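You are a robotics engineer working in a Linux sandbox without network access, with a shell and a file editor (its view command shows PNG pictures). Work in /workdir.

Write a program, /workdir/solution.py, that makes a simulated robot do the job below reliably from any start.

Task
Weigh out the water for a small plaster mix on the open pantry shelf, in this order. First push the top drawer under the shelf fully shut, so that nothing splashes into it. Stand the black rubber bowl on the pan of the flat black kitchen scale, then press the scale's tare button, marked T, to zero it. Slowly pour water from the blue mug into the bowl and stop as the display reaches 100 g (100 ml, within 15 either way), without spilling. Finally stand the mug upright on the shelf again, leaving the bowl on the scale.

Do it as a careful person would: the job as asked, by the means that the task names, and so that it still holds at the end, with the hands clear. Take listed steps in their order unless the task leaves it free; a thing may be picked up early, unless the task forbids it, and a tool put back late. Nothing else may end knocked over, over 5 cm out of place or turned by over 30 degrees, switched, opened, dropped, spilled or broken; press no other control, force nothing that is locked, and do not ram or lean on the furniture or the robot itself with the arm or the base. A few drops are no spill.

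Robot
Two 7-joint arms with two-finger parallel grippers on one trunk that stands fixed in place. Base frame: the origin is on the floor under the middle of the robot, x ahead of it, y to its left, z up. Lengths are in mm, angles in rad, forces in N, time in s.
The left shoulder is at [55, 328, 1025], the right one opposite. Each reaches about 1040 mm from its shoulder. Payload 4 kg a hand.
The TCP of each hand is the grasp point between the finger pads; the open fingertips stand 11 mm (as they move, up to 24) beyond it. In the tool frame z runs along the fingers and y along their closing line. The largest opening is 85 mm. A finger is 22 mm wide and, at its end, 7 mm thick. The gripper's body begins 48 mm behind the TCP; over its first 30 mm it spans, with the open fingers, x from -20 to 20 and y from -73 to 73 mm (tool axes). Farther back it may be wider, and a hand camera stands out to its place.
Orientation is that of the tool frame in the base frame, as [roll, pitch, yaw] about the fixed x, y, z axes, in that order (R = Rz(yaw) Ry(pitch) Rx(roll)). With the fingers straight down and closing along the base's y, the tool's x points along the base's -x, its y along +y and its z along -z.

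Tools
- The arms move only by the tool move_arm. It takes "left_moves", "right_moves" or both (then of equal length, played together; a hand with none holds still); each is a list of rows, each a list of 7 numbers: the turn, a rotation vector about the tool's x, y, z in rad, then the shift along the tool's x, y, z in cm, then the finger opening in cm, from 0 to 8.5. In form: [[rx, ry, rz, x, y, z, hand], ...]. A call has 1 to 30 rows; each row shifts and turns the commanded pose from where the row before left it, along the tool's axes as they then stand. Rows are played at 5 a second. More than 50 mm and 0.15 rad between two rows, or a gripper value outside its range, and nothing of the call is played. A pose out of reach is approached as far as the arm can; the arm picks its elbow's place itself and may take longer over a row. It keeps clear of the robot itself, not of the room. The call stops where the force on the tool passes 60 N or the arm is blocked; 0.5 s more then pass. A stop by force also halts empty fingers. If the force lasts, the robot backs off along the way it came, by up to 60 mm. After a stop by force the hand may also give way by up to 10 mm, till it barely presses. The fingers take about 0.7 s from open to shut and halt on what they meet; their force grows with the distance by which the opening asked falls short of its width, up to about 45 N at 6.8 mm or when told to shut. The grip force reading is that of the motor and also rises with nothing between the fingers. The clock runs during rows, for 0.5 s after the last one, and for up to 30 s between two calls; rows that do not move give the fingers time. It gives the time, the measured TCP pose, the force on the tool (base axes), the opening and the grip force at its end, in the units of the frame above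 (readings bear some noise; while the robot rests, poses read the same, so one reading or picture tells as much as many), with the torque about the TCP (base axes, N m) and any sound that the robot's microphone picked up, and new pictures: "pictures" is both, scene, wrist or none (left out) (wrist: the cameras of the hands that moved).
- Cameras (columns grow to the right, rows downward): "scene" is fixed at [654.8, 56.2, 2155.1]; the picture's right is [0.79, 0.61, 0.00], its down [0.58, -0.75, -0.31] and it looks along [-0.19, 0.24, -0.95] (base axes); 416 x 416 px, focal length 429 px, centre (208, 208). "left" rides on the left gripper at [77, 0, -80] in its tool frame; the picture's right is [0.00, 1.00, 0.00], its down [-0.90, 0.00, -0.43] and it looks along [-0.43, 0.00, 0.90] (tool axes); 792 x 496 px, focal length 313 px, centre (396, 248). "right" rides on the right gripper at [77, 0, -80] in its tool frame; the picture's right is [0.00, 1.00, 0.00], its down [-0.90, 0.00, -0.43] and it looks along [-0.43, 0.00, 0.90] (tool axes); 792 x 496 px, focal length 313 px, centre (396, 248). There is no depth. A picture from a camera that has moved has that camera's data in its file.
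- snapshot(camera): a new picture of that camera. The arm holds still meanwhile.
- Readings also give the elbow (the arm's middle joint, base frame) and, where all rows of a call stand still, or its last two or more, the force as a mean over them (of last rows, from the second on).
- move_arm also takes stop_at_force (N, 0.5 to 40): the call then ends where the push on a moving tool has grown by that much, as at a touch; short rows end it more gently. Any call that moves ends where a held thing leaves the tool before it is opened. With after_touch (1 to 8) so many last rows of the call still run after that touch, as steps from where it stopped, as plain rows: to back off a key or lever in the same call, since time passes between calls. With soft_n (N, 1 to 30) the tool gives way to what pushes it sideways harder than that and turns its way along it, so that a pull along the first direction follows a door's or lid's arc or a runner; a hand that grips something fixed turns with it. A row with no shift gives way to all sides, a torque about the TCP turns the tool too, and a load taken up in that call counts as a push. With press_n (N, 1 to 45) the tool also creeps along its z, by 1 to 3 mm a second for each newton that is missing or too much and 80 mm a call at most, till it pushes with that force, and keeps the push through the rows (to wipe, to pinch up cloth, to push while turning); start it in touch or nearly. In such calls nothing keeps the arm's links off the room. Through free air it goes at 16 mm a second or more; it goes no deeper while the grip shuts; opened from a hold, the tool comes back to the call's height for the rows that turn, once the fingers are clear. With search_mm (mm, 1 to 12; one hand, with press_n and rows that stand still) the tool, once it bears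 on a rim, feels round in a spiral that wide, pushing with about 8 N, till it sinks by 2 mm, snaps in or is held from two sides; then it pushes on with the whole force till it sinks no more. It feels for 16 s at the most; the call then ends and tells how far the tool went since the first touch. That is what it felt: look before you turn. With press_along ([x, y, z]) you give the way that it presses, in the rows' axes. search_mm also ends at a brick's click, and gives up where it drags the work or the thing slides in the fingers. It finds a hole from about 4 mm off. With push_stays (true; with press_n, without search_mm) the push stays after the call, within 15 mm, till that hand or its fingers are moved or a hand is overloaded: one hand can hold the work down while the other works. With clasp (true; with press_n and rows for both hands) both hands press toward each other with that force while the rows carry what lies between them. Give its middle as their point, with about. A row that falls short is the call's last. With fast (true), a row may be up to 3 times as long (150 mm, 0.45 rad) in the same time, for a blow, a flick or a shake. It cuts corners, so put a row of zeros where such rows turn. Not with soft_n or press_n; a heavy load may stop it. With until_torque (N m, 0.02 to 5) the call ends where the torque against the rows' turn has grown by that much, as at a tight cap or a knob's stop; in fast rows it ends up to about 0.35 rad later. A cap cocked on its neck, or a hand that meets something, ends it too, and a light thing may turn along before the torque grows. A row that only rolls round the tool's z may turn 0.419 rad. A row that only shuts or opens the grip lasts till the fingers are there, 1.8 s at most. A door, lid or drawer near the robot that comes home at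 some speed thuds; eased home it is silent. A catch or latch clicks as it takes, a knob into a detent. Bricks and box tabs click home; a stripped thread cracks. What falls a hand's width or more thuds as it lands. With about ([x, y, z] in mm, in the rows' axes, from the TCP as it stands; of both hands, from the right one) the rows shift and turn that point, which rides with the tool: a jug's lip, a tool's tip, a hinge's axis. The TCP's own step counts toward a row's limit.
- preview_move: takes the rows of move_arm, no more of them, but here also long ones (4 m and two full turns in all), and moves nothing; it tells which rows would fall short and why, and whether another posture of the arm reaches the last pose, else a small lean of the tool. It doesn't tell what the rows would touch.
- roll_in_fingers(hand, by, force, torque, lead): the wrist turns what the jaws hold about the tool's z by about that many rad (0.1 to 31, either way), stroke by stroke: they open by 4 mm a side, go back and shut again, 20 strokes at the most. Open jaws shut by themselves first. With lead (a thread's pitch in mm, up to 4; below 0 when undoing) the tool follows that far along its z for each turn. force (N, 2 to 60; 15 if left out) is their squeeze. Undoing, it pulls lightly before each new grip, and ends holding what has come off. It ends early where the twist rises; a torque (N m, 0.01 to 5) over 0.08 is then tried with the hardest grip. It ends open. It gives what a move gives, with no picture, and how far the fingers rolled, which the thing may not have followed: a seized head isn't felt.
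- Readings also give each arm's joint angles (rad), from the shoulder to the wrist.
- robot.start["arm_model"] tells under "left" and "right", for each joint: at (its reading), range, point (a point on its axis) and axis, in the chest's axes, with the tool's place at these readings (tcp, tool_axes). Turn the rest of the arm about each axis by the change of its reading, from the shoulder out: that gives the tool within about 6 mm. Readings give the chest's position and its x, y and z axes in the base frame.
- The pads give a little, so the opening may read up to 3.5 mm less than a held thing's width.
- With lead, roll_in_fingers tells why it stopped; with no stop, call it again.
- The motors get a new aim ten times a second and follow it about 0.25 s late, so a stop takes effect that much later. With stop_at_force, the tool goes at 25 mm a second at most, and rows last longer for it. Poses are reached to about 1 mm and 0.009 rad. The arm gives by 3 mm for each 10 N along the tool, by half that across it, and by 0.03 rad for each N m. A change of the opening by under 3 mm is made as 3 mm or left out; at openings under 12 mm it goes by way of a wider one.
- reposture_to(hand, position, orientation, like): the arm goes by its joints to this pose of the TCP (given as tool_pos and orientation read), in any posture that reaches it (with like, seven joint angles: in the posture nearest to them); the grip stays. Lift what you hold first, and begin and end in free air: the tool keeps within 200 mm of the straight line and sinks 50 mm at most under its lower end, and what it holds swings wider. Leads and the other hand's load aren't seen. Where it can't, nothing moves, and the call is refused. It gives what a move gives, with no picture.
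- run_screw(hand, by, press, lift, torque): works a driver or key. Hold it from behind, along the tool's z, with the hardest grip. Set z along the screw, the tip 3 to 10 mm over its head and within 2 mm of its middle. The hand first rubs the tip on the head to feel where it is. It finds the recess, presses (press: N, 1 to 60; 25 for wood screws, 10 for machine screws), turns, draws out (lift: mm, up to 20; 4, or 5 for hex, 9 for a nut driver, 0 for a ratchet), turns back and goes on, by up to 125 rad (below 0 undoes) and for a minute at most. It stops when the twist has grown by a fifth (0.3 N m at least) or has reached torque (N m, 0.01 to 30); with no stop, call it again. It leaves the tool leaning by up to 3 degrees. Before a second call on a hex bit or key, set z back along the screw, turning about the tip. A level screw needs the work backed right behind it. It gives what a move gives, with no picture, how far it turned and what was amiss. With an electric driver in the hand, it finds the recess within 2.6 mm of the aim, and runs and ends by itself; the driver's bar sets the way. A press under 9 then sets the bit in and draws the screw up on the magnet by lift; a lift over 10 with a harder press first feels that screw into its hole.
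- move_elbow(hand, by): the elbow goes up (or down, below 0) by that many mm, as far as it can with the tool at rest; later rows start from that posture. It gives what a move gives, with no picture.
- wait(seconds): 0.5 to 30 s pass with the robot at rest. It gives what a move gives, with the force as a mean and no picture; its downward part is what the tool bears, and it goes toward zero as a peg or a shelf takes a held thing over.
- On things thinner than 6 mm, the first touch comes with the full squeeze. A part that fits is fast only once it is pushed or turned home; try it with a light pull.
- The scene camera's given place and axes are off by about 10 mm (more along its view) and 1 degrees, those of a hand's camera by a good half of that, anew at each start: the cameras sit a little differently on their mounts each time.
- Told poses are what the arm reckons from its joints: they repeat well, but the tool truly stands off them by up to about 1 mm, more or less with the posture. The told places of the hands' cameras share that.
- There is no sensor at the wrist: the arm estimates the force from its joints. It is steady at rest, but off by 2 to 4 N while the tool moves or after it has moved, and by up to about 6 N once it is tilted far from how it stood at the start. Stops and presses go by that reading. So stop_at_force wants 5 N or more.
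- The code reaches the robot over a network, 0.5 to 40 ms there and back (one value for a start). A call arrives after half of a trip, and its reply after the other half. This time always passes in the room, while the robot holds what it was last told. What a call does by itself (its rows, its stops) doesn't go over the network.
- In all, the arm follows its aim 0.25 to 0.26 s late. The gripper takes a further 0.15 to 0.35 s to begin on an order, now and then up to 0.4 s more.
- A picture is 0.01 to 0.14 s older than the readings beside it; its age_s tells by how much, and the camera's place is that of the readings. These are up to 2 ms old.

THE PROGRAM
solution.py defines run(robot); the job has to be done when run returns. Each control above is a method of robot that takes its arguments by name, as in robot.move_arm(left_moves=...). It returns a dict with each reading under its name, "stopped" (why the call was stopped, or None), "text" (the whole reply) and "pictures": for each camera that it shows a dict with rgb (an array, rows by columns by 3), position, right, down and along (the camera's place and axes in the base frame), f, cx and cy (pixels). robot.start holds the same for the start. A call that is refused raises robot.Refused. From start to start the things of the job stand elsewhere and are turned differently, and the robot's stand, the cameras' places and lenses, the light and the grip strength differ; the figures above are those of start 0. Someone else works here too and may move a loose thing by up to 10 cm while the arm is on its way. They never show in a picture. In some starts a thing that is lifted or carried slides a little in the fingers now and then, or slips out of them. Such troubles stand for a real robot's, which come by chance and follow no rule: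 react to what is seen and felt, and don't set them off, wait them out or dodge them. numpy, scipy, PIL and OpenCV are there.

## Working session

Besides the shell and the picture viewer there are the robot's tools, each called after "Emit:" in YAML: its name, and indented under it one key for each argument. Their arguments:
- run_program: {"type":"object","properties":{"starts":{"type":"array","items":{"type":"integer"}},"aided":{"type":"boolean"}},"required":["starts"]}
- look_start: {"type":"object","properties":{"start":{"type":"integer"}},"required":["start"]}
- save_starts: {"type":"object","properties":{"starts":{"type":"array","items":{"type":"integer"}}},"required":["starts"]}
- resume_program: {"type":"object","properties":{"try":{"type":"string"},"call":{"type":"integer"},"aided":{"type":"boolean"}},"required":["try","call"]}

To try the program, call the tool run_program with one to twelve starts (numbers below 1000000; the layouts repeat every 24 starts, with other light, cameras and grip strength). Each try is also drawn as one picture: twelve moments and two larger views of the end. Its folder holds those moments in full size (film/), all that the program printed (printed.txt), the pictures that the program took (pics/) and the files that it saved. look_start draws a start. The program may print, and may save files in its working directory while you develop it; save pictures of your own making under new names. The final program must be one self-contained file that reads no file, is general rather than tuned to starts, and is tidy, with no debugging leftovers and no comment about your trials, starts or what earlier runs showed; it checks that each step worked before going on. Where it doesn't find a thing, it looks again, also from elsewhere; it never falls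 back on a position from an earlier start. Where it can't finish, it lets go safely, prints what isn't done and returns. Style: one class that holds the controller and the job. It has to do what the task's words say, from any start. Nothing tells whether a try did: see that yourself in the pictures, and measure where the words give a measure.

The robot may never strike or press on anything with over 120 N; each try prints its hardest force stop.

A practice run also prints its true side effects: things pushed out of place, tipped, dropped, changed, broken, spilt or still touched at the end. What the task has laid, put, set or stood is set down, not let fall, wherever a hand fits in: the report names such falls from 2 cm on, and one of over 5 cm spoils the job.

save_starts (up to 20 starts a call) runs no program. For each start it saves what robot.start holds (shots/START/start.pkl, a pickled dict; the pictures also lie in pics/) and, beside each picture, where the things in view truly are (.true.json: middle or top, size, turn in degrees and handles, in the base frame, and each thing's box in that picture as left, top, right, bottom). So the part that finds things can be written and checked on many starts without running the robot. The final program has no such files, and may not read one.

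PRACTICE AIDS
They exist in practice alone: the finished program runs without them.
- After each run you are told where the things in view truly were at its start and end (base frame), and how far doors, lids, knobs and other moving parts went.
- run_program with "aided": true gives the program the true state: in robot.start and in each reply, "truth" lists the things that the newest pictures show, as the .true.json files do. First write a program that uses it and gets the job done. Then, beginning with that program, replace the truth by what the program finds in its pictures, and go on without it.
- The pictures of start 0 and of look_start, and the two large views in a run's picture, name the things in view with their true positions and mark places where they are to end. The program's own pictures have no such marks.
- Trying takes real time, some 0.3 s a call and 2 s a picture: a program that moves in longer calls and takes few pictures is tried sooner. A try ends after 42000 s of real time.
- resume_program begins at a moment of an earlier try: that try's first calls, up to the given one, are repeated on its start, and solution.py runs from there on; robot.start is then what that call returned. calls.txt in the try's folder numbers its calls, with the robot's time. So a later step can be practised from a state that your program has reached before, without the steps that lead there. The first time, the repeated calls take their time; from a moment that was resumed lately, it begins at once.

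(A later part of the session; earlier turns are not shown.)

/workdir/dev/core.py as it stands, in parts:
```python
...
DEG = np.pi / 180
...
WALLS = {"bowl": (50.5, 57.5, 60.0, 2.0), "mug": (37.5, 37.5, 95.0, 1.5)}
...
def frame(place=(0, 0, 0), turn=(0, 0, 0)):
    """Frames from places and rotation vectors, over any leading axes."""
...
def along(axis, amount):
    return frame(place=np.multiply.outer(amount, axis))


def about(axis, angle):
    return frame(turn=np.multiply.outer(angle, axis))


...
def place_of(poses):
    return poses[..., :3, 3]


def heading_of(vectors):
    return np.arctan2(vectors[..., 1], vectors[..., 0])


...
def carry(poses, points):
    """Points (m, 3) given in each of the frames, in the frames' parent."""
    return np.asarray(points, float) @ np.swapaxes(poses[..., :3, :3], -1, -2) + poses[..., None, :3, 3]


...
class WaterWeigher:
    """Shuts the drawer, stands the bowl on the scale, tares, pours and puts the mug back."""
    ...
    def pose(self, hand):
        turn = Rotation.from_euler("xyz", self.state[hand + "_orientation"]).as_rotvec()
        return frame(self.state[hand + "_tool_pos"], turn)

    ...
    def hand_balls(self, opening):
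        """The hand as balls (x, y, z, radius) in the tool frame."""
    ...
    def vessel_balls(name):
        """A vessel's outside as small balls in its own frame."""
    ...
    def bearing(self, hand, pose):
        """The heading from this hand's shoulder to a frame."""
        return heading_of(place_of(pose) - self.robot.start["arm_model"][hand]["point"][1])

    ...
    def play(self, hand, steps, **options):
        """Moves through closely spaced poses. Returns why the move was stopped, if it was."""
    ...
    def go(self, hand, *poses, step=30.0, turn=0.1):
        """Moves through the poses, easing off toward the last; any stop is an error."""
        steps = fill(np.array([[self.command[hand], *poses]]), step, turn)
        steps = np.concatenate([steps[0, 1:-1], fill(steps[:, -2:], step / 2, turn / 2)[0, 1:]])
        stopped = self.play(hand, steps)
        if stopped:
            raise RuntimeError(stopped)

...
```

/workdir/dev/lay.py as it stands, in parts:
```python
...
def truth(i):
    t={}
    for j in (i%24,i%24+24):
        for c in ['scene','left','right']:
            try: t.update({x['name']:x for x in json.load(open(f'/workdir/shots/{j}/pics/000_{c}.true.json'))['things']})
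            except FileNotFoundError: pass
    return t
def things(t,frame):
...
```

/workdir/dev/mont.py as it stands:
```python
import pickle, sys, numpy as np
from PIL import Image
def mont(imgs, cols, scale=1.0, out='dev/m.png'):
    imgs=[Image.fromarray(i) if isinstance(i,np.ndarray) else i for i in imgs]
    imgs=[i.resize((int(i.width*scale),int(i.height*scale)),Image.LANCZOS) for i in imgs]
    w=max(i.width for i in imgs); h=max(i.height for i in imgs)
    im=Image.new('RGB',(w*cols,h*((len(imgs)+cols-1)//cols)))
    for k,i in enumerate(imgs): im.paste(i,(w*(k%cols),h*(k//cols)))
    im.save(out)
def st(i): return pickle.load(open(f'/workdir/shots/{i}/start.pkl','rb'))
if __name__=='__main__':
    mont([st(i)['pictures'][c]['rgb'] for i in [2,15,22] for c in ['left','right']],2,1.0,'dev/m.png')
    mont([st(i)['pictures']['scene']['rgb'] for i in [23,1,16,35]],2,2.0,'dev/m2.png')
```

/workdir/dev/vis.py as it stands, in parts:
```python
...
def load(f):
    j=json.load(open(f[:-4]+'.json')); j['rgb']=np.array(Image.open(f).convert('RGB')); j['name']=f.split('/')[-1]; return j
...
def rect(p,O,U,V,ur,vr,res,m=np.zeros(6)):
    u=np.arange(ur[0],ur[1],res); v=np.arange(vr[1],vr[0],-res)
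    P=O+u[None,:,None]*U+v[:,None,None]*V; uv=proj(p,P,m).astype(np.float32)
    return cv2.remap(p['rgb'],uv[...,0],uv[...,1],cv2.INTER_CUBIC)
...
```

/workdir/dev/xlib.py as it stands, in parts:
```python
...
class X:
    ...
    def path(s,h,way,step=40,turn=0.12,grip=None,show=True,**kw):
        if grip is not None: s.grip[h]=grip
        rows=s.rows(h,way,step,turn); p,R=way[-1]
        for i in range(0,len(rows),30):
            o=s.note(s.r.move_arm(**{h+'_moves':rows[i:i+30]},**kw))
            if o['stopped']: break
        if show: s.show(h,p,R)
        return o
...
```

View /workdir/dev/m.png

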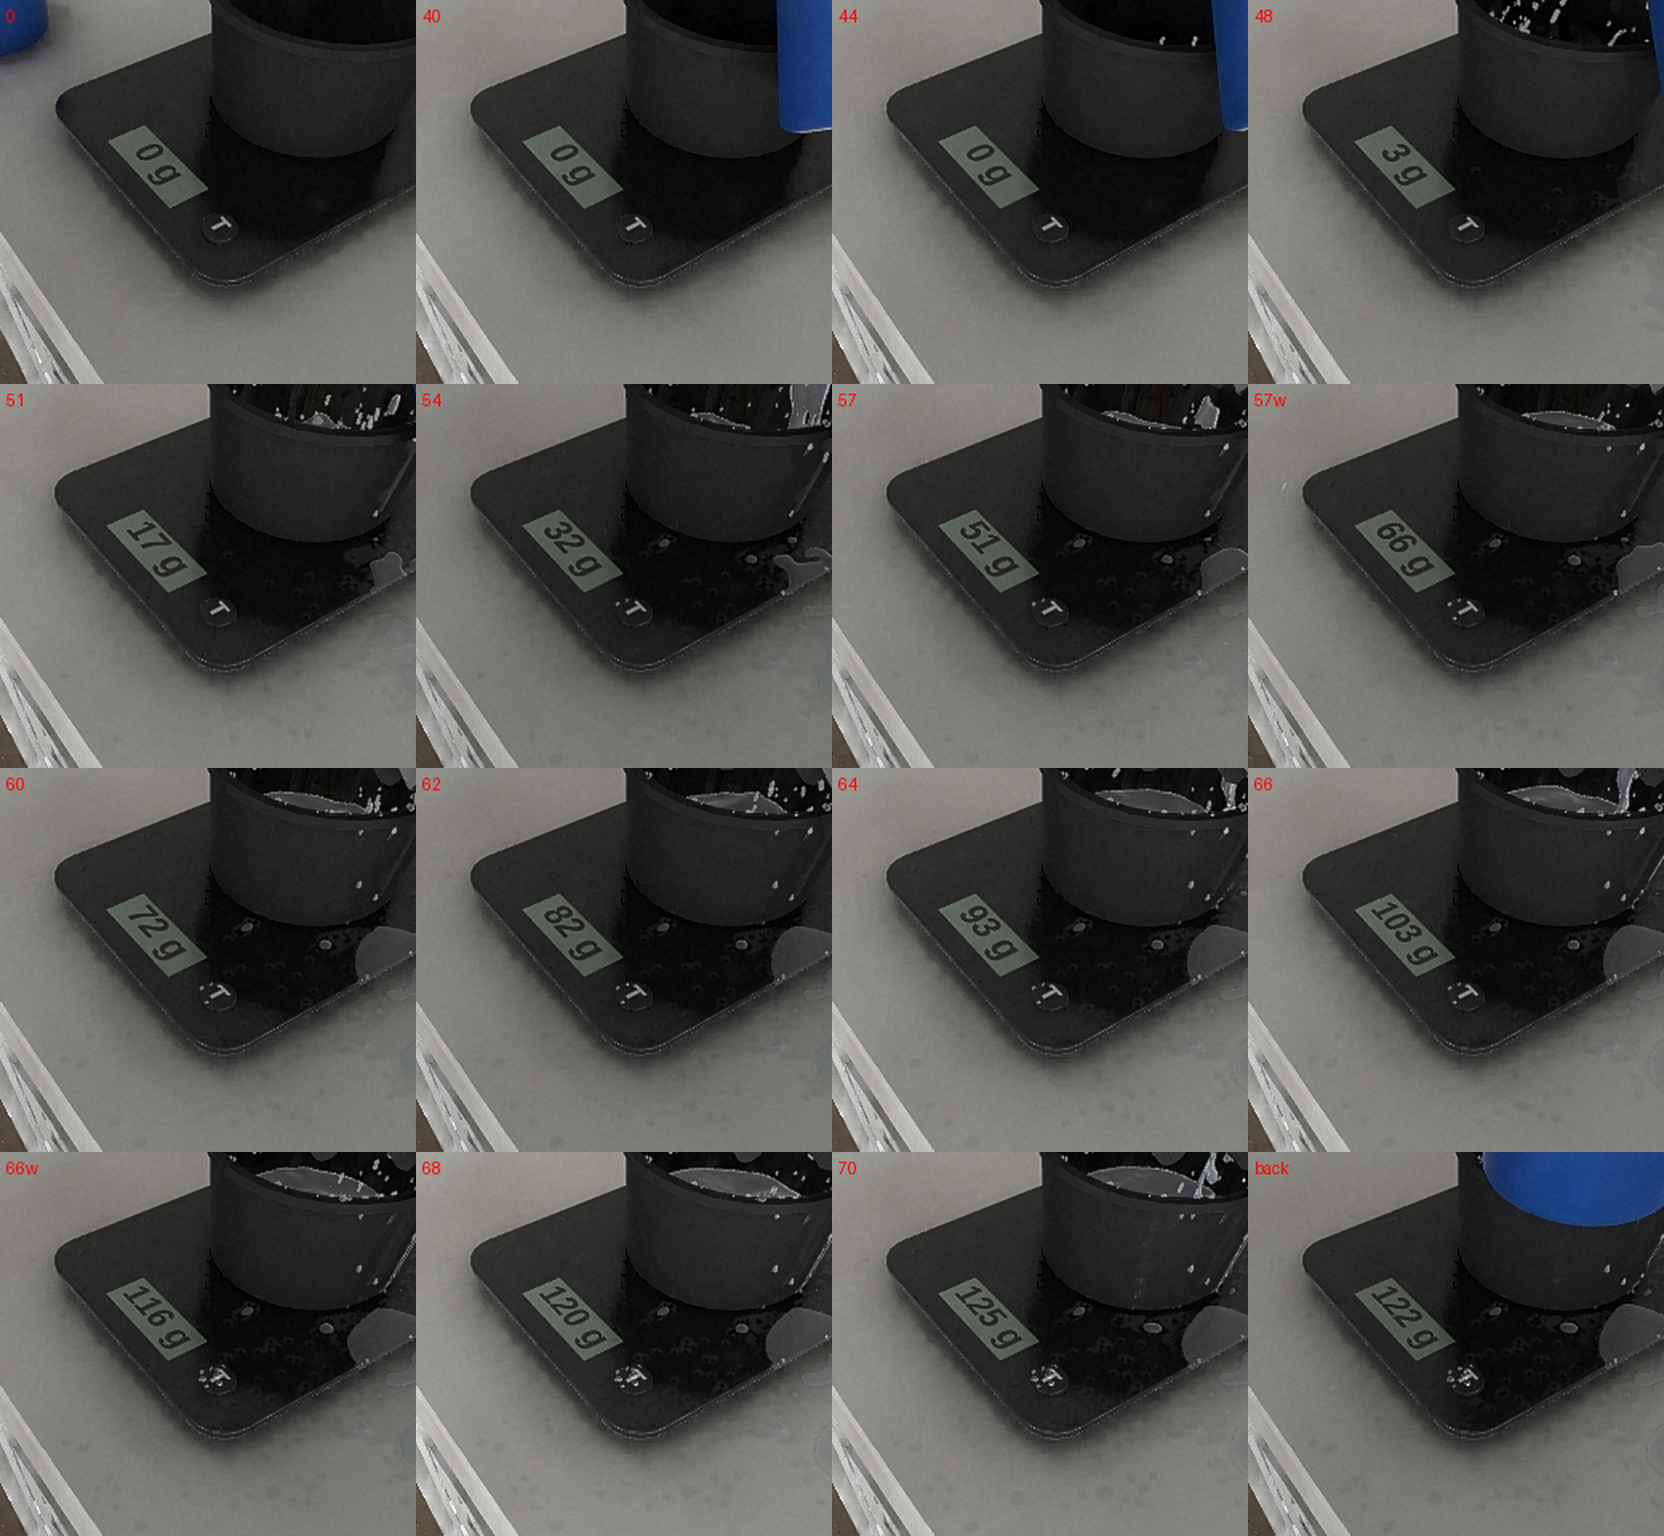

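```bash
cd /workdir && python3 - <<'EOF'
import sys,glob; sys.path.insert(0,'dev')
from mont import mont
from PIL import Image, ImageDraw
ims=[]
for n in ['137_right','139_right','145_left','156_left','166_left','171_left']:
    im=Image.open(f'runs/007_start2/pics/{n}.png').convert('RGB'); ImageDraw.Draw(im).text((4,4),n,fill=(255,0,0)); ims.append(im)
mont(ims,2,1.1,'dev/m.png')
EOF
grep -n "heard" runs/007_start2/printed.txt | cut -c 230-400; ls runs/007_start2/film; cat runs/007_start2/calls.txt | head -30
```

```text
, as far along as the tool got ['heard: click']

00_0s.png
01_18s.png
02_31s.png
03_49s.png
04_62s.png
05_79s.png
06_91s.png
07_108s.png
08_128s.png
09_156s.png
10_190s.png
11_208s.png
1 1.3 s move_arm
2 2.6 s move_arm
3 5.3 s reposture_to
4 7.9 s reposture_to
5 10.6 s reposture_to
6 13.1 s reposture_to
7 15.4 s reposture_to
8 17.6 s reposture_to
9 19.8 s reposture_to
10 22.7 s reposture_to
11 25.6 s reposture_to
12 25.6 s snapshot
13 25.6 s snapshot
14 25.6 s snapshot
15 28.3 s reposture_to
16 30.7 s reposture_to
17 32.8 s reposture_to
18 34.9 s reposture_to
19 35.6 s move_arm
20 37.1 s move_arm
21 37.1 s snapshot
22 40.2 s move_arm
23 41.5 s move_arm
24 42.9 s move_arm
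25 44.2 s move_arm
26 45.5 s move_arm
27 45.5 s snapshot
28 47.7 s move_arm
29 47.7 s snapshot
30 48.9 s move_arm
```

View /workdir/dev/m.png

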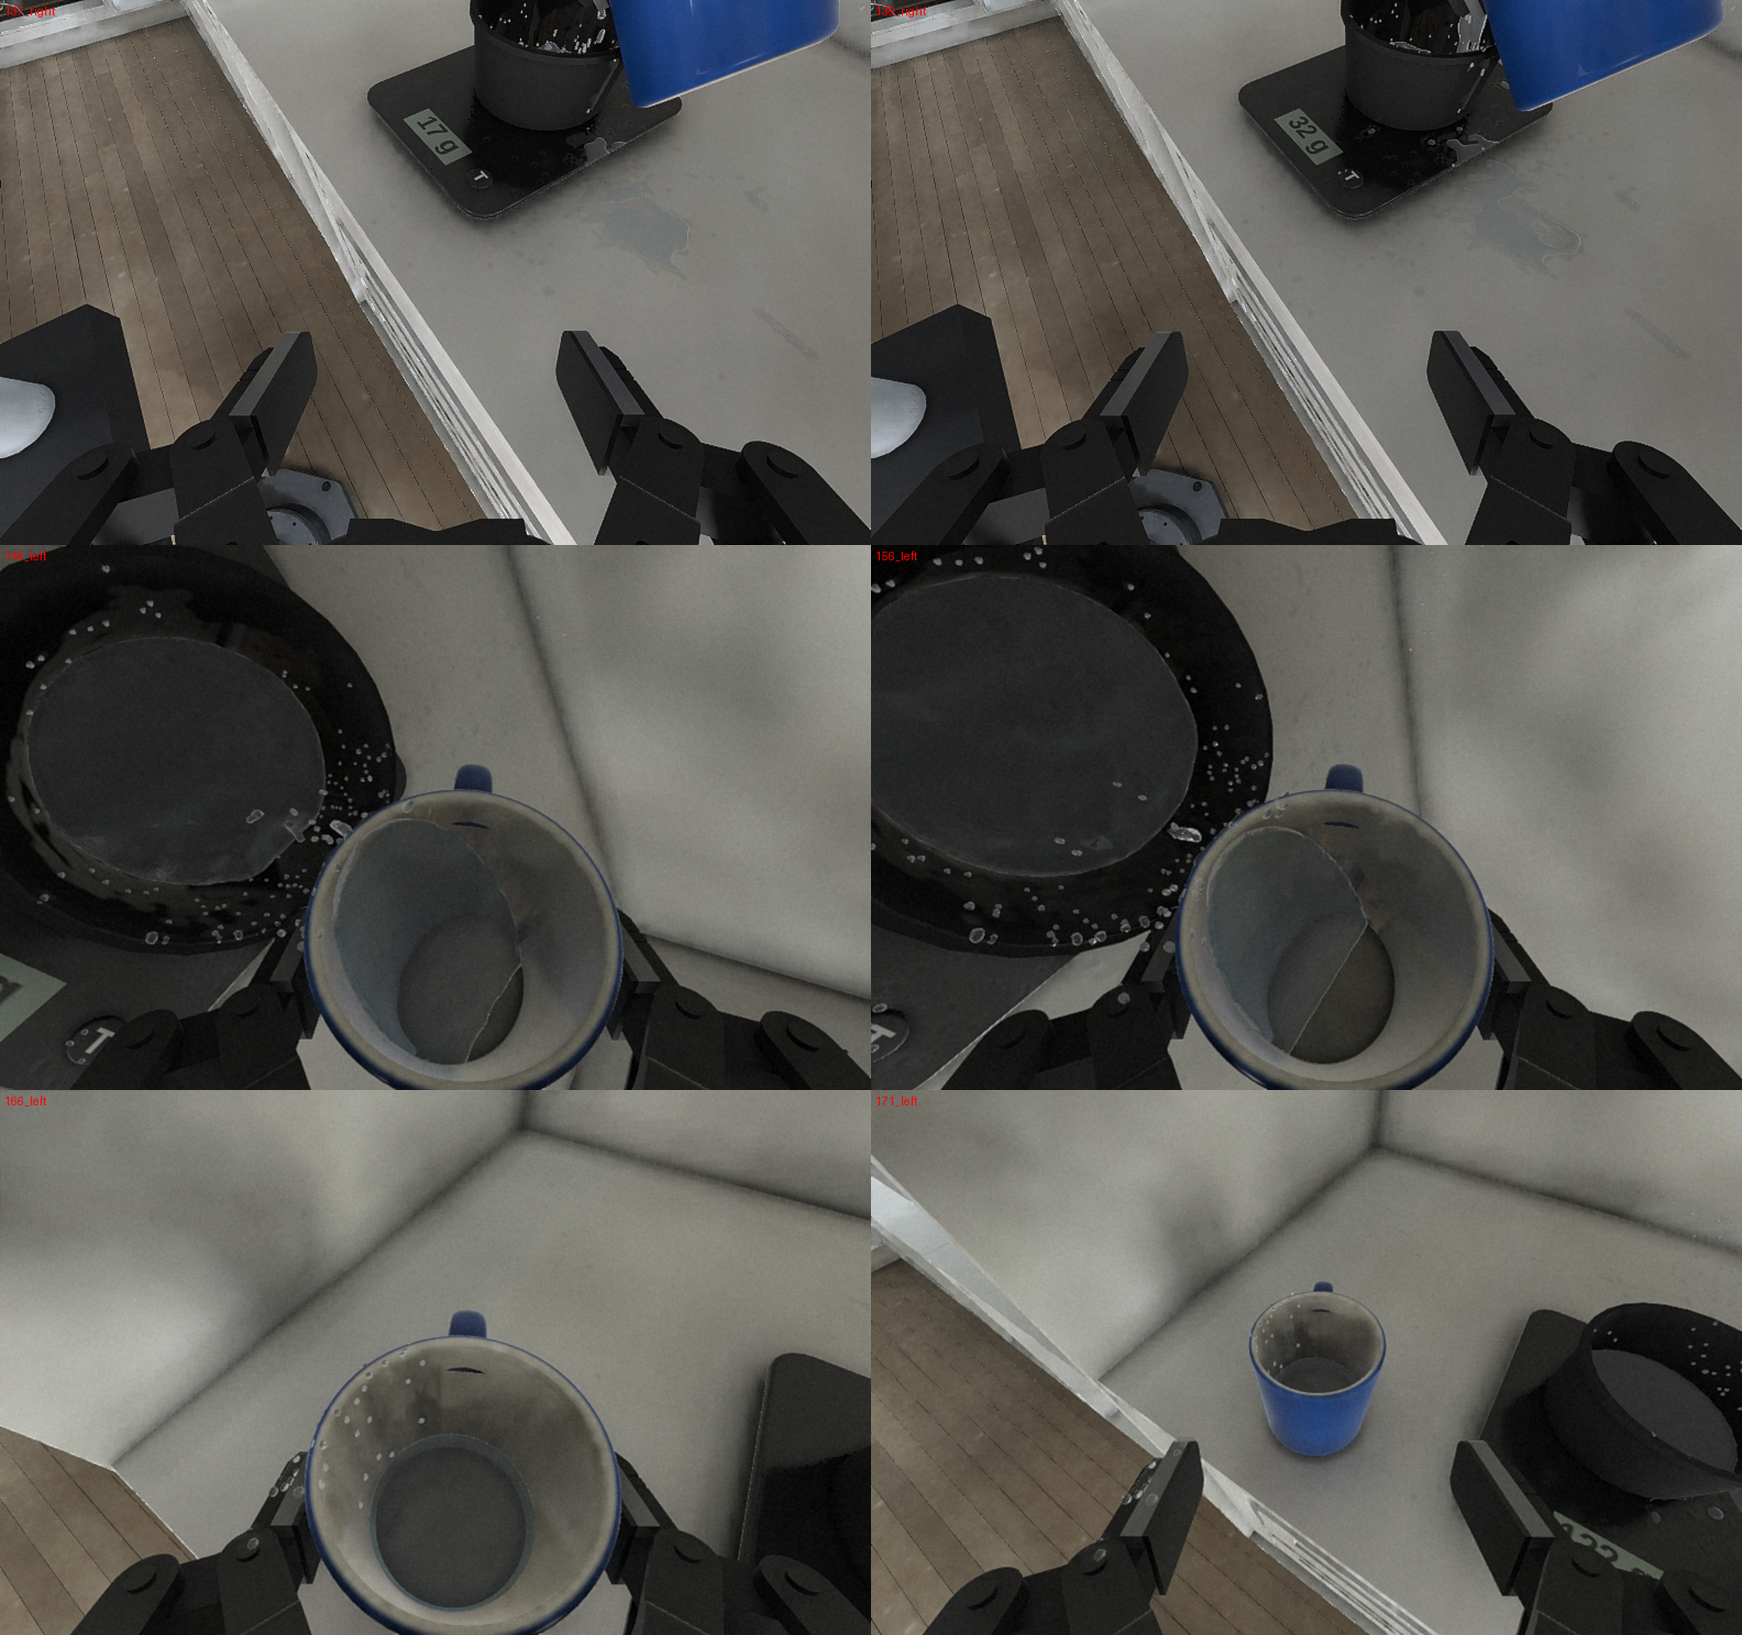

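```bash
cd /workdir && sed -n 92,112p runs/007_start2/calls.txt; cat > dev/exp1.py <<'EOF'

    def snap(self, cam):
        return self.robot.snapshot(camera=cam)

    def poses2(self, hold, lip, heading, tilts, reach, spare):
        _, radius, height, _ = WALLS["mug"]
        tilted = about(Y, tilts) @ (frame((-radius, 0, -height)) @ about(Z, -lip))
        facing = heading - heading_of((tilted @ hold)[..., :3, 2])
        poses = about(Z, facing) @ along(X, reach) @ tilted
        hand, mug = self.hand_balls(2 * radius)[:-3], self.vessel_balls("mug")
        centres = np.concatenate([carry(poses @ hold, hand[:, :3]), carry(poses, mug[:, :3])], 1)
        radii = np.r_[hand[:, 3], mug[:, 3]]
        _, rim, depth, _ = WALLS["bowl"]
        r = np.hypot(centres[..., 0], centres[..., 1])
        outside = np.abs(r - rim) - radii - spare
        floor = spare - np.clip(1.0 * outside, 0, 15)
        rise = (floor + radii - centres[..., 2]).max(1)
        print('rise', rise[::5].round())
        return frame(place_of(self.things["bowl"])) @ along(Z, depth + rise) @ poses

    def run(self):
        self.things = things(TRUTH, frame)
        self.things['bowl'] = frame((728, 168, 1052))
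        hand, eye = 'left', 'right'
        self.opening[hand] = 0
        mug = self.things['mug']
        hold = np.linalg.inv(mug) @ self.pose(hand)
        lip = heading_of(hold[:3, 2]) + ASIDE * DEG
        heading = self.bearing(hand, self.things['bowl'])
        tilts = np.arange(0, 90.1, 0.25) * DEG
        reach = np.interp(tilts / DEG, *REACH)
        poses = self.poses2(hold, lip, heading, tilts, reach, SPARE) @ hold
        self.go(eye, self.pose(eye) @ frame((0, 0, -30), (0, 0.35, 0)))
        self.go(hand, along(Z, poses[0, 2, 3] - self.pose(hand)[2, 3]) @ self.pose(hand), poses[0], step=15, turn=0.05)
        self.play(hand, poses[6:4 * 40 + 1:6]); last = 160
        self.snap(eye)
        for k, per in STEPS:
            if per:
                self.play(hand, poses[np.linspace(last, 4 * k, per + 1).round().astype(int)[1:]]); last = 4 * k
            else: self.state = self.robot.wait(seconds=k)
            print(self.state['time'], k); self.snap(eye)
        self.play(hand, poses[:last:8][::-1]); self.snap(eye); self.snap(hand)


def run(robot):
    import pickle
    np.set_printoptions(precision=2, suppress=True, linewidth=200)
    print(list(robot.start))
    if 'arm_model' not in robot.start:
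        robot.start['arm_model'] = pickle.load(open('/workdir/shots/2/start.pkl', 'rb'))['arm_model']
    WaterWeigher(robot).run()
EOF
cat > dev/mkexp.sh <<'EOF'
(cat dev/core.py dev/job.py dev/exp1.py; echo; sed -n '/^def things/,$p' dev/lay.py; python3 -c "
import sys; sys.path.insert(0,'dev'); import lay; print('TRUTH=',lay.truth(2))"; echo "$1") > solution.py; python3 -c "import solution"
EOF
bash dev/mkexp.sh "ASIDE=55; SPARE=10; REACH=([0,30,45,60,90],[0,5,18,15,5]); STEPS=[(46,8),(49,4),(52,4),(55,4),(59,5),(63,5),(2,0)]"
```

```text
92 137.1 s move_arm
93 138.8 s move_arm
94 138.8 s snapshot
95 141.3 s move_arm
96 141.3 s snapshot
97 147.0 s move_arm
98 147.1 s snapshot
99 150.6 s move_arm
100 150.6 s snapshot
101 153.1 s move_arm
102 153.1 s snapshot
103 154.7 s move_arm
104 154.7 s snapshot
105 156.2 s move_arm
106 156.2 s snapshot
107 157.7 s move_arm
108 157.7 s snapshot
109 159.1 s move_arm
110 159.1 s snapshot
111 160.5 s move_arm
112 160.6 s snapshot
```

Emit:
resume_program:
  try: "007_start2"
  call: 93
  aided: true

```text
start 2: the program ran to its end; ended at 171 s after 22 calls; force stops 0; side effects: mug is still touched; picture: runs/008_start2/film.png
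truly, at the start (base frame, mm): top pantry drawer middle [718.0, 15.0, 805.0], slid to 100.0 (shut 0.0, open 430.0); rubber bowl middle [601.0, -8.0, 1064.0], turned -163.0 degrees; kitchen scale pan top [728.0, 166.0, 1052.0], turned -90.0 degrees; kitchen scale tare button middle [624.0, 111.0, 1053.0], slid to -0.0 (shut 0.0, open 2.0); mug middle [635.0, 371.0, 1081.0], turned 23.0 degrees; pantry shelf top [796.0, 29.0, 1034.0], turned -90.0 degrees; kitchen scale middle [710.0, 166.0, 1043.0], turned -90.0 degrees
truly, at the end (base frame, mm): top pantry drawer middle [818.0, 15.0, 805.0], slid to -0.0 (shut 0.0, open 430.0); rubber bowl middle [728.0, 168.0, 1082.0], turned -160.0 degrees; kitchen scale tare button middle [624.0, 111.0, 1053.0], slid to -0.0 (shut 0.0, open 2.0); mug middle [717.0, 136.0, 1167.0], turned -21.0 degrees; pantry shelf top [796.0, 29.0, 1034.0], turned -90.0 degrees; kitchen scale middle [710.0, 166.0, 1043.0], turned -90.0 degrees
truly, parts that move: top pantry drawer slides from 0 (shut) to 430 (open) mm: 100 at the start, -0 to 100 on the way, -0 at the end; kitchen scale tare button slides from 0 (shut) to 2 (open) mm: -0 at the start, -0 to 2 on the way, -0 at the end
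['stopped', 'text', 'time', 'left_tool_pos', 'left_orientation', 'left_ft_force', 'left_mean force', 'left_ft_torque', 'left_grip_width', 'left_grip_force', 'left_joint angles', 'left_elbow', 'right_tool_pos', 'right_orientation', 'right_ft_force', 'right_mean force', 'right_ft_torque', 'right_grip_width', 'right_grip_force', 'right_joint angles', 'right_elbow', "left joints allow a turn about the tool's z of", 'chest position', 'chest axes', 'truth', 'pictures', 'arm_model']
rise [105. 104. 103. 103. 103. 102. 101. 101. 100.  99.  98.  97.  96.  96.  97.  96.  96.  95.  94.  93.  92.  91.  91.  92.  91.  90.  89.  88.  87.  86.  85.  84.  83.  82.  80.  79.  78.  76.  75.
  73.  72.  70.  68.  67.  65.  63.  62.  60.  58.  56.  55.  52.  49.  45.  42.  39.  36.  33.  30.  27.  25.  24.  24.  23.  21.  20.  19.  18.  16.  15.  14.  14.  14.]
153.6 46
155.1 49
156.4 52
157.8 55
159.3 59
160.9 63
163.4 2
```

```bash
cd /workdir && python3 - <<'EOF'
import sys,glob; sys.path.insert(0,'dev')
from mont import mont
from PIL import Image, ImageDraw
ims=[]
for f in sorted(glob.glob('runs/008_start2/pics/*right.png'))[-9:]:
    im=Image.open(f).convert('RGB').crop((280,0,660,400)); ImageDraw.Draw(im).text((4,4),f[-14:],fill=(255,0,0)); ims.append(im)
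mont(ims,3,1.4,'dev/m.png')
EOF
```

```text
(no output)
```

View /workdir/dev/m.png

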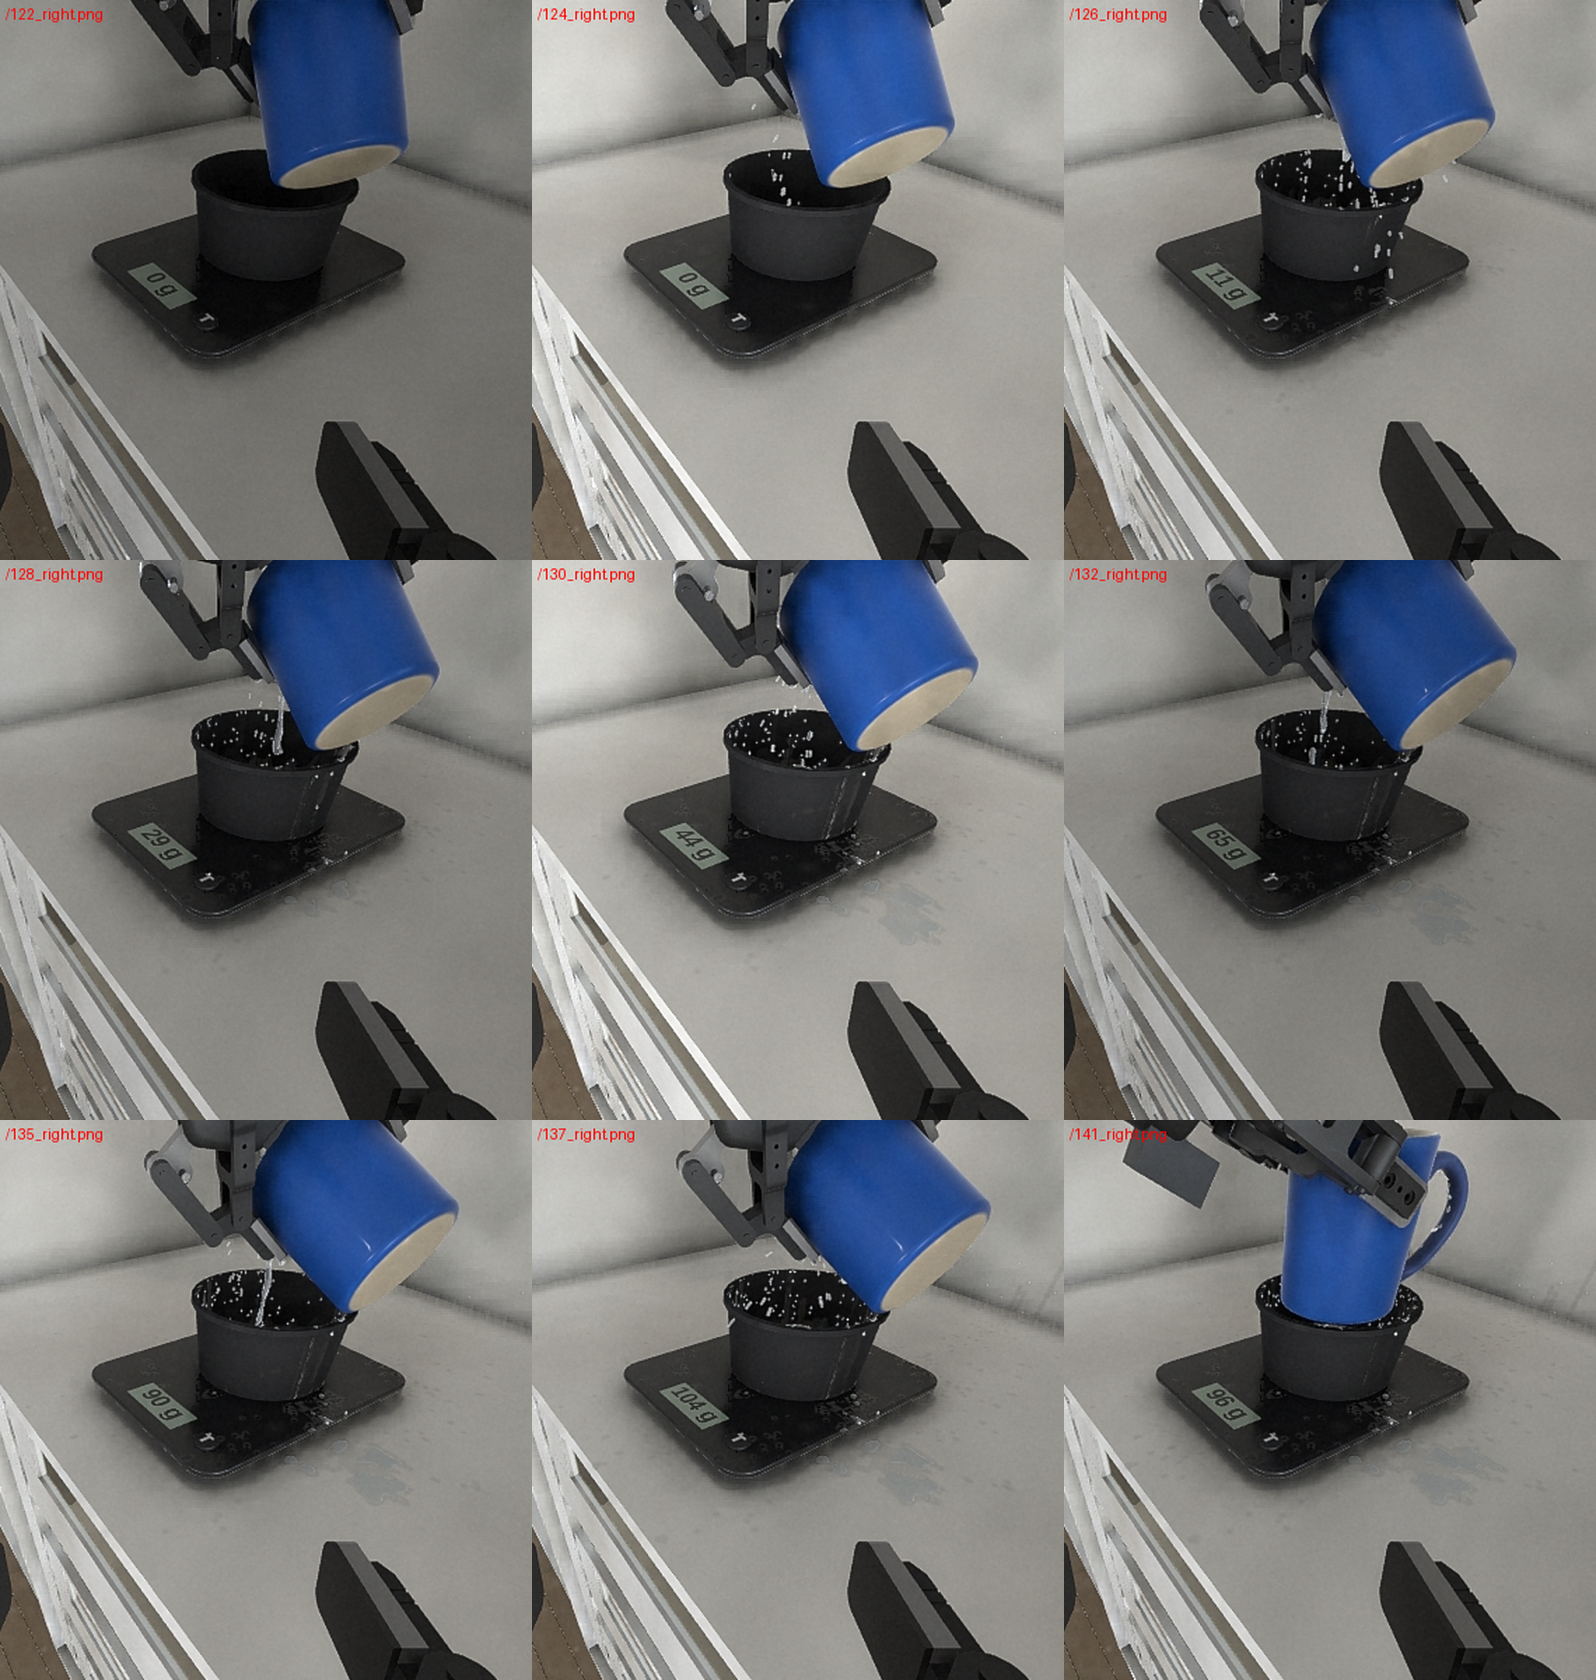

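```bash
cd /workdir && bash dev/mkexp.sh "ASIDE=30; SPARE=8; REACH=([0,30,45,54,64,90],[0,15,31,33,20,10]); STEPS=[(46,8),(49,4),(52,4),(55,4),(59,5),(63,5),(2,0)]"
cat > dev/vexp.py <<'EOF'
import sys,glob; sys.path.insert(0,'dev')
from mont import mont
from PIL import Image, ImageDraw
d=sorted(glob.glob('runs/*'))[-1]
ims=[]
for f in sorted(glob.glob(d+'/pics/*right.png'))[-9:]:
    im=Image.open(f).convert('RGB').crop((280,0,660,340)); ImageDraw.Draw(im).text((4,4),f[-14:],fill=(255,0,0)); ims.append(im)
mont(ims,3,1.3,'dev/m.png')
EOF
```

```text
(no output)
```

Emit:
resume_program:
  try: "007_start2"
  call: 93

```text
start 2: the program crashed; ended at 142 s after 2 calls; force stops 0; side effects: none; picture: runs/009_start2/film.png
truly, at the start (base frame, mm): top pantry drawer middle [718.0, 15.0, 805.0], slid to 100.0 (shut 0.0, open 430.0); rubber bowl middle [601.0, -8.0, 1064.0], turned -163.0 degrees; kitchen scale pan top [728.0, 166.0, 1052.0], turned -90.0 degrees; kitchen scale tare button middle [624.0, 111.0, 1053.0], slid to -0.0 (shut 0.0, open 2.0); mug middle [635.0, 371.0, 1081.0], turned 23.0 degrees; pantry shelf top [796.0, 29.0, 1034.0], turned -90.0 degrees; kitchen scale middle [710.0, 166.0, 1043.0], turned -90.0 degrees
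truly, at the end (base frame, mm): top pantry drawer middle [818.0, 15.0, 805.0], slid to -0.0 (shut 0.0, open 430.0); rubber bowl middle [728.0, 168.0, 1082.0], turned -160.0 degrees; kitchen scale pan top [728.0, 166.0, 1052.0], turned -90.0 degrees; kitchen scale tare button middle [624.0, 111.0, 1053.0], slid to -0.0 (shut 0.0, open 2.0); mug middle [629.0, 371.0, 1081.0], turned 26.0 degrees; pantry shelf top [796.0, 29.0, 1034.0], turned -90.0 degrees; kitchen scale middle [710.0, 166.0, 1043.0], turned -90.0 degrees
truly, parts that move: top pantry drawer slides from 0 (shut) to 430 (open) mm: 100 at the start, -0 to 100 on the way, -0 at the end; kitchen scale tare button slides from 0 (shut) to 2 (open) mm: -0 at the start, -0 to -0 on the way, -0 at the end
['stopped', 'text', 'time', 'left_tool_pos', 'left_orientation', 'left_ft_force', 'left_mean force', 'left_ft_torque', 'left_grip_width', 'left_grip_force', 'left_joint angles', 'left_elbow', 'right_tool_pos', 'right_orientation', 'right_ft_force', 'right_mean force', 'right_ft_torque', 'right_grip_width', 'right_grip_force', 'right_joint angles', 'right_elbow', "left joints allow a turn about the tool's z of", 'chest position', 'chest axes', 'pictures', 'arm_model']
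rise [103. 102. 101. 101. 100. 100.  99.  98.  97.  96.  96.  95.  95.  94.  93.  91.  90.  89.  89.  89.  89.  88.  86.  85.  84.  83.  82.  81.  80.  79.  78.  77.  75.  74.  72.  71.  69.  68.  66.
  65.  64.  63.  62.  61.  61.  61.  60.  58.  56.  54.  53.  51.  49.  48.  47.  46.  45.  45.  44.  43.  42.  41.  40.  39.  38.  37.  36.  36.  35.  34.  33.  32.  31.]
Traceback (most recent call last):
  File "solution.py", line 615, in run
    WaterWeigher(robot).run()
    ~~~~~~~~~~~~~~~~~~~~~~~^^
  File "solution.py", line 598, in run
    self.go(hand, along(Z, poses[0, 2, 3] - self.pose(hand)[2, 3]) @ self.pose(hand), poses[0], step=15, turn=0.05)
    ~~~~~~~^^^^^^^^^^^^^^^^^^^^^^^^^^^^^^^^^^^^^^^^^^^^^^^^^^^^^^^^^^^^^^^^^^^^^^^^^^^^^^^^^^^^^^^^^^^^^^^^^^^^^^^^
  File "solution.py", line 365, in go
    raise RuntimeError(stopped)
RuntimeError: stopped in row 6 (left hand): the held thing left the tool; the commanded pose is now the measured one
```

```bash
cd /workdir && python3 dev/vexp.py
```

```text
Traceback (most recent call last):
  File "/workdir/dev/vexp.py", line 8, in <module>
    mont(ims,3,1.3,'dev/m.png')
    ~~~~^^^^^^^^^^^^^^^^^^^^^^^
  File "/workdir/dev/mont.py", line 6, in mont
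    w=max(i.width for i in imgs); h=max(i.height for i in imgs)
ValueError: max() iterable argument is empty
```

View /workdir/dev/m.png

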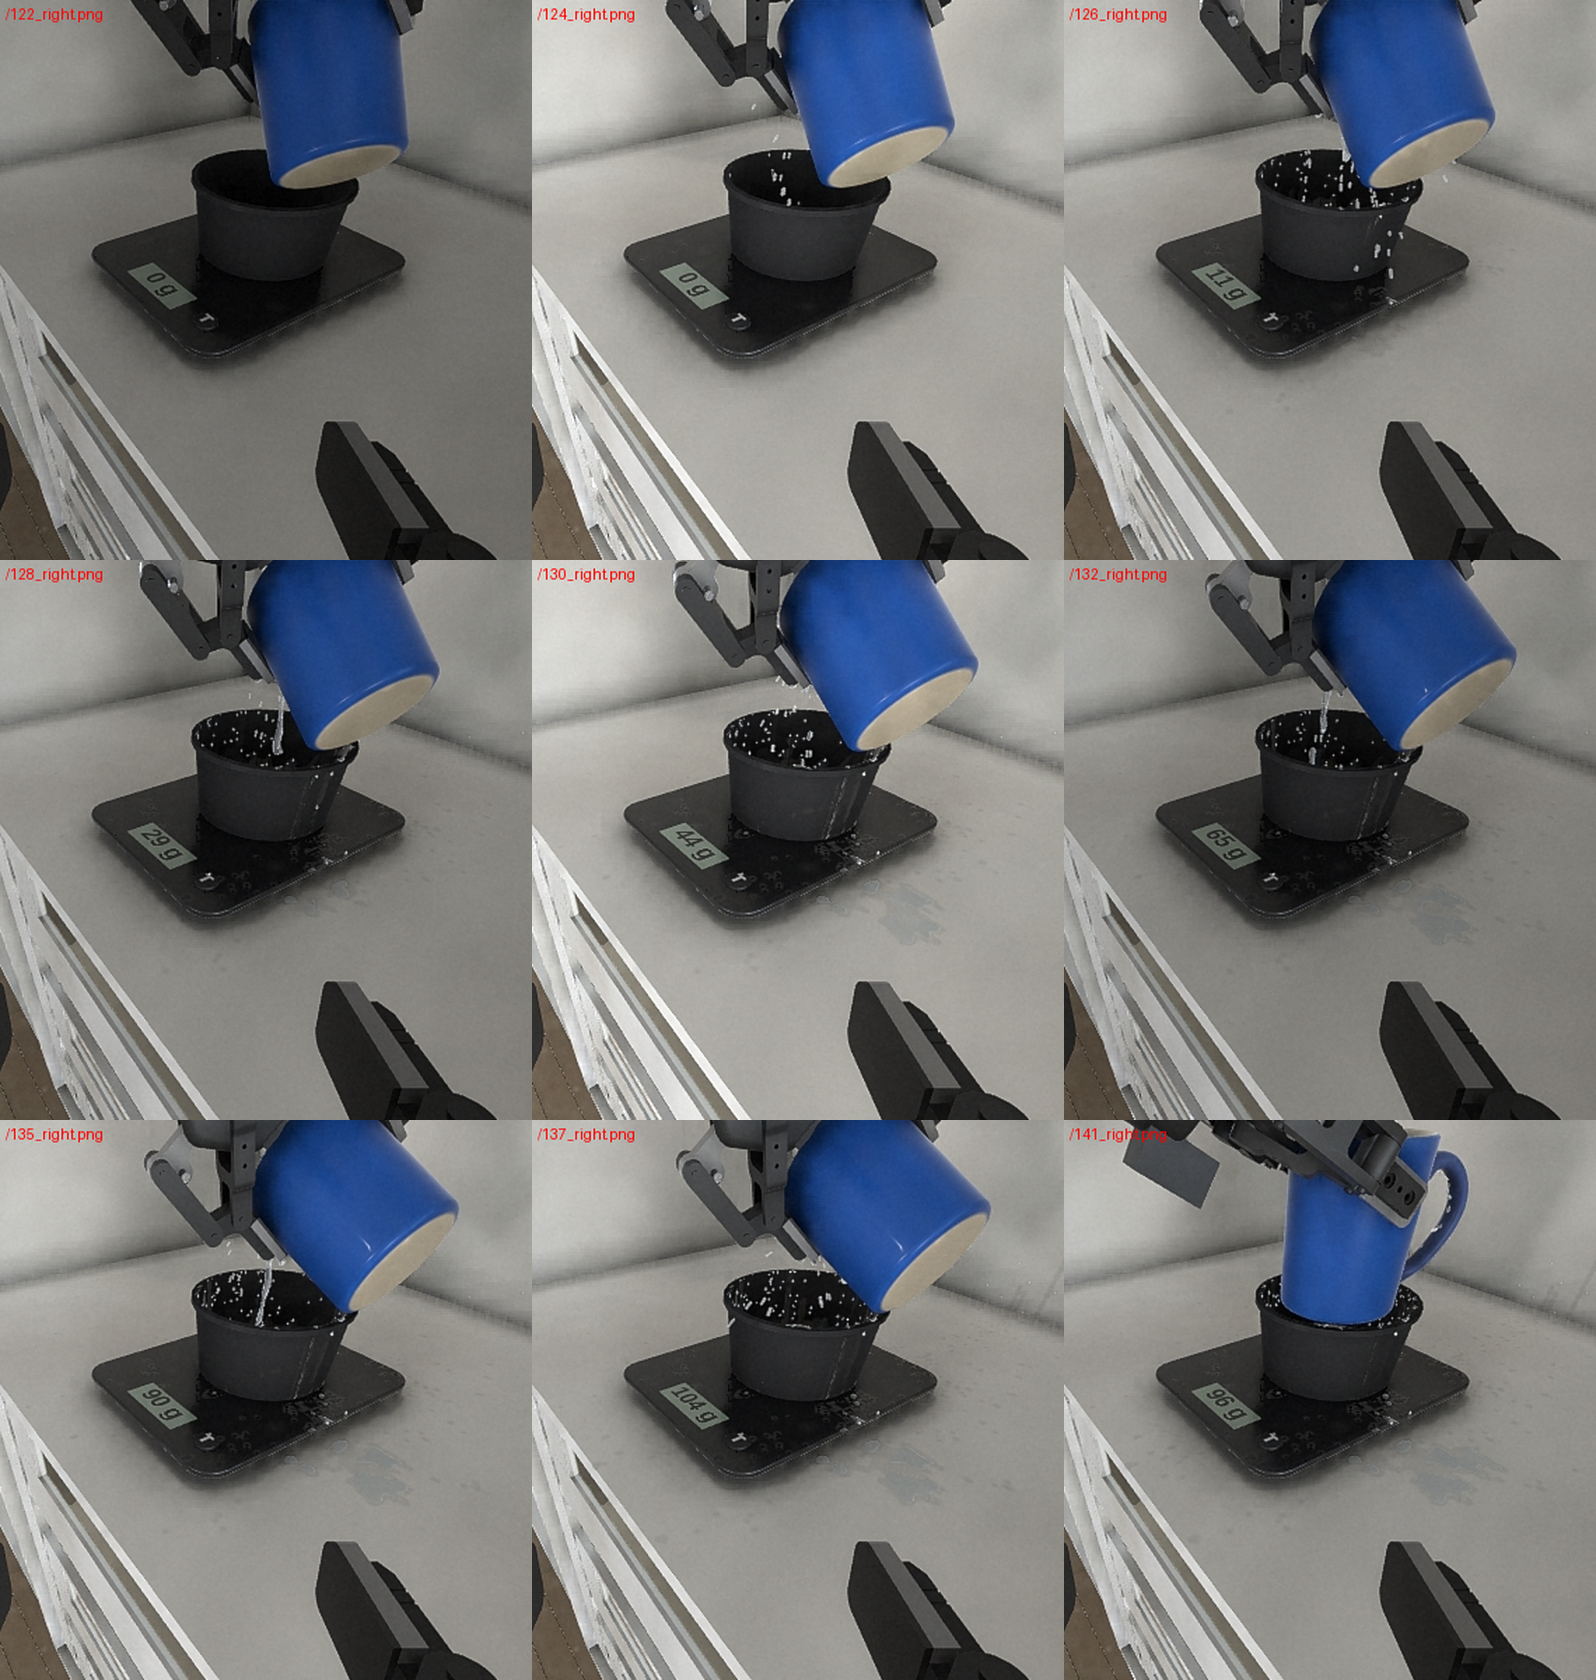

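View /workdir/runs/009_start2/film.png

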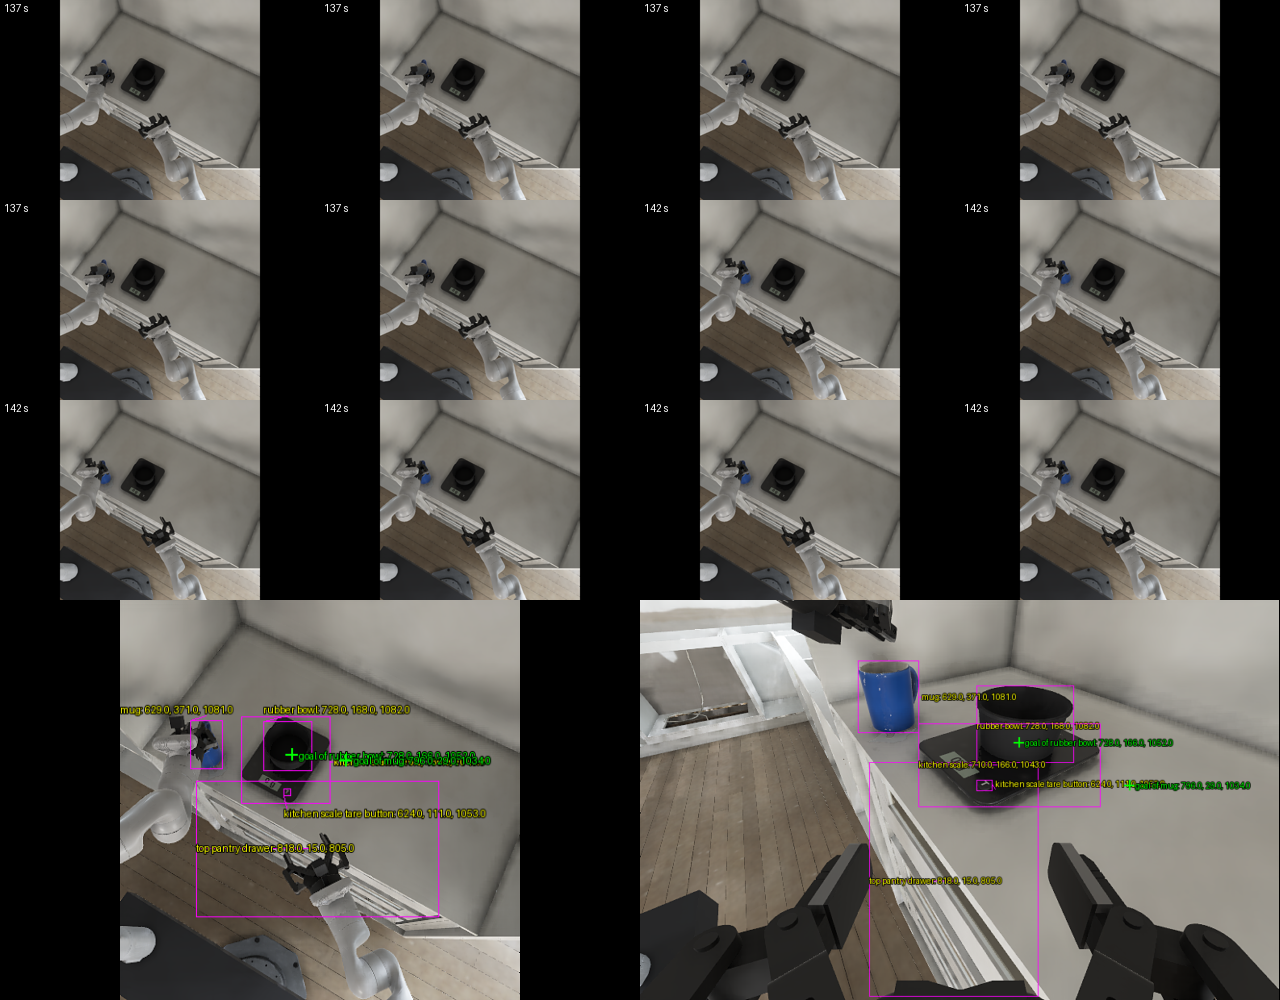

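```bash
cd /workdir && sed -n 68,82p runs/007_start2/calls.txt; python3 - <<'EOF'
import sys; sys.path.insert(0,'dev')
from vis import *
from mont import mont
import pickle
M=pickle.load(open('dev/m5.pkl','rb'))
p=load('runs/008_start2/pics/141_right.png')
# mug side view: handle plane
c=np.array([717-19*np.cos(np.radians(-21)),136-19*np.sin(np.radians(-21)),1167-47.5]); a=np.radians(-21)
im=rect(p,c,np.array([np.cos(a),np.sin(a),0]),np.array([0,0,1.]),(-60,100),(-20,120),0.2,M['right'])
H=np.array([(42, 0, 79), (52, 0, 81), (62, 0, 77), (69, 0, 68), (71, 0, 57), (68, 0, 45),(61, 0, 35), (52, 0, 28), (42, 0, 24)])
for x,_,z in H: cv2.circle(im,(int((x+60)/.2),int((120-z)/.2)),35,(255,0,0))
cv2.rectangle(im,(int(21/.2),int(25/.2)),(int(99/.2),int(120/.2)),(0,255,0))
q=load('runs/007_start2/pics/073_left.png'); 
im2=rect(q,np.array([728,168,1112.]),np.array([0,-1.,0]),np.array([1.,0,0]),(-80,80),(-70,70),0.2,M['left'])
im2=(255*(im2/255.)**.5).astype(np.uint8)
for r in (55.5,59.5): cv2.circle(im2,(400,350),int(r/.2),(255,0,0))
mont([im,im2],2)
EOF
```

```text
68 100.4 s move_arm
69 100.4 s snapshot
70 102.7 s move_arm
71 102.7 s snapshot
72 105.3 s move_arm
73 106.8 s move_arm
74 108.5 s move_arm
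75 108.5 s snapshot
76 111.0 s reposture_to
77 112.9 s reposture_to
78 113.0 s snapshot
79 117.1 s reposture_to
80 119.0 s reposture_to
81 121.9 s reposture_to
82 122.6 s move_arm
```

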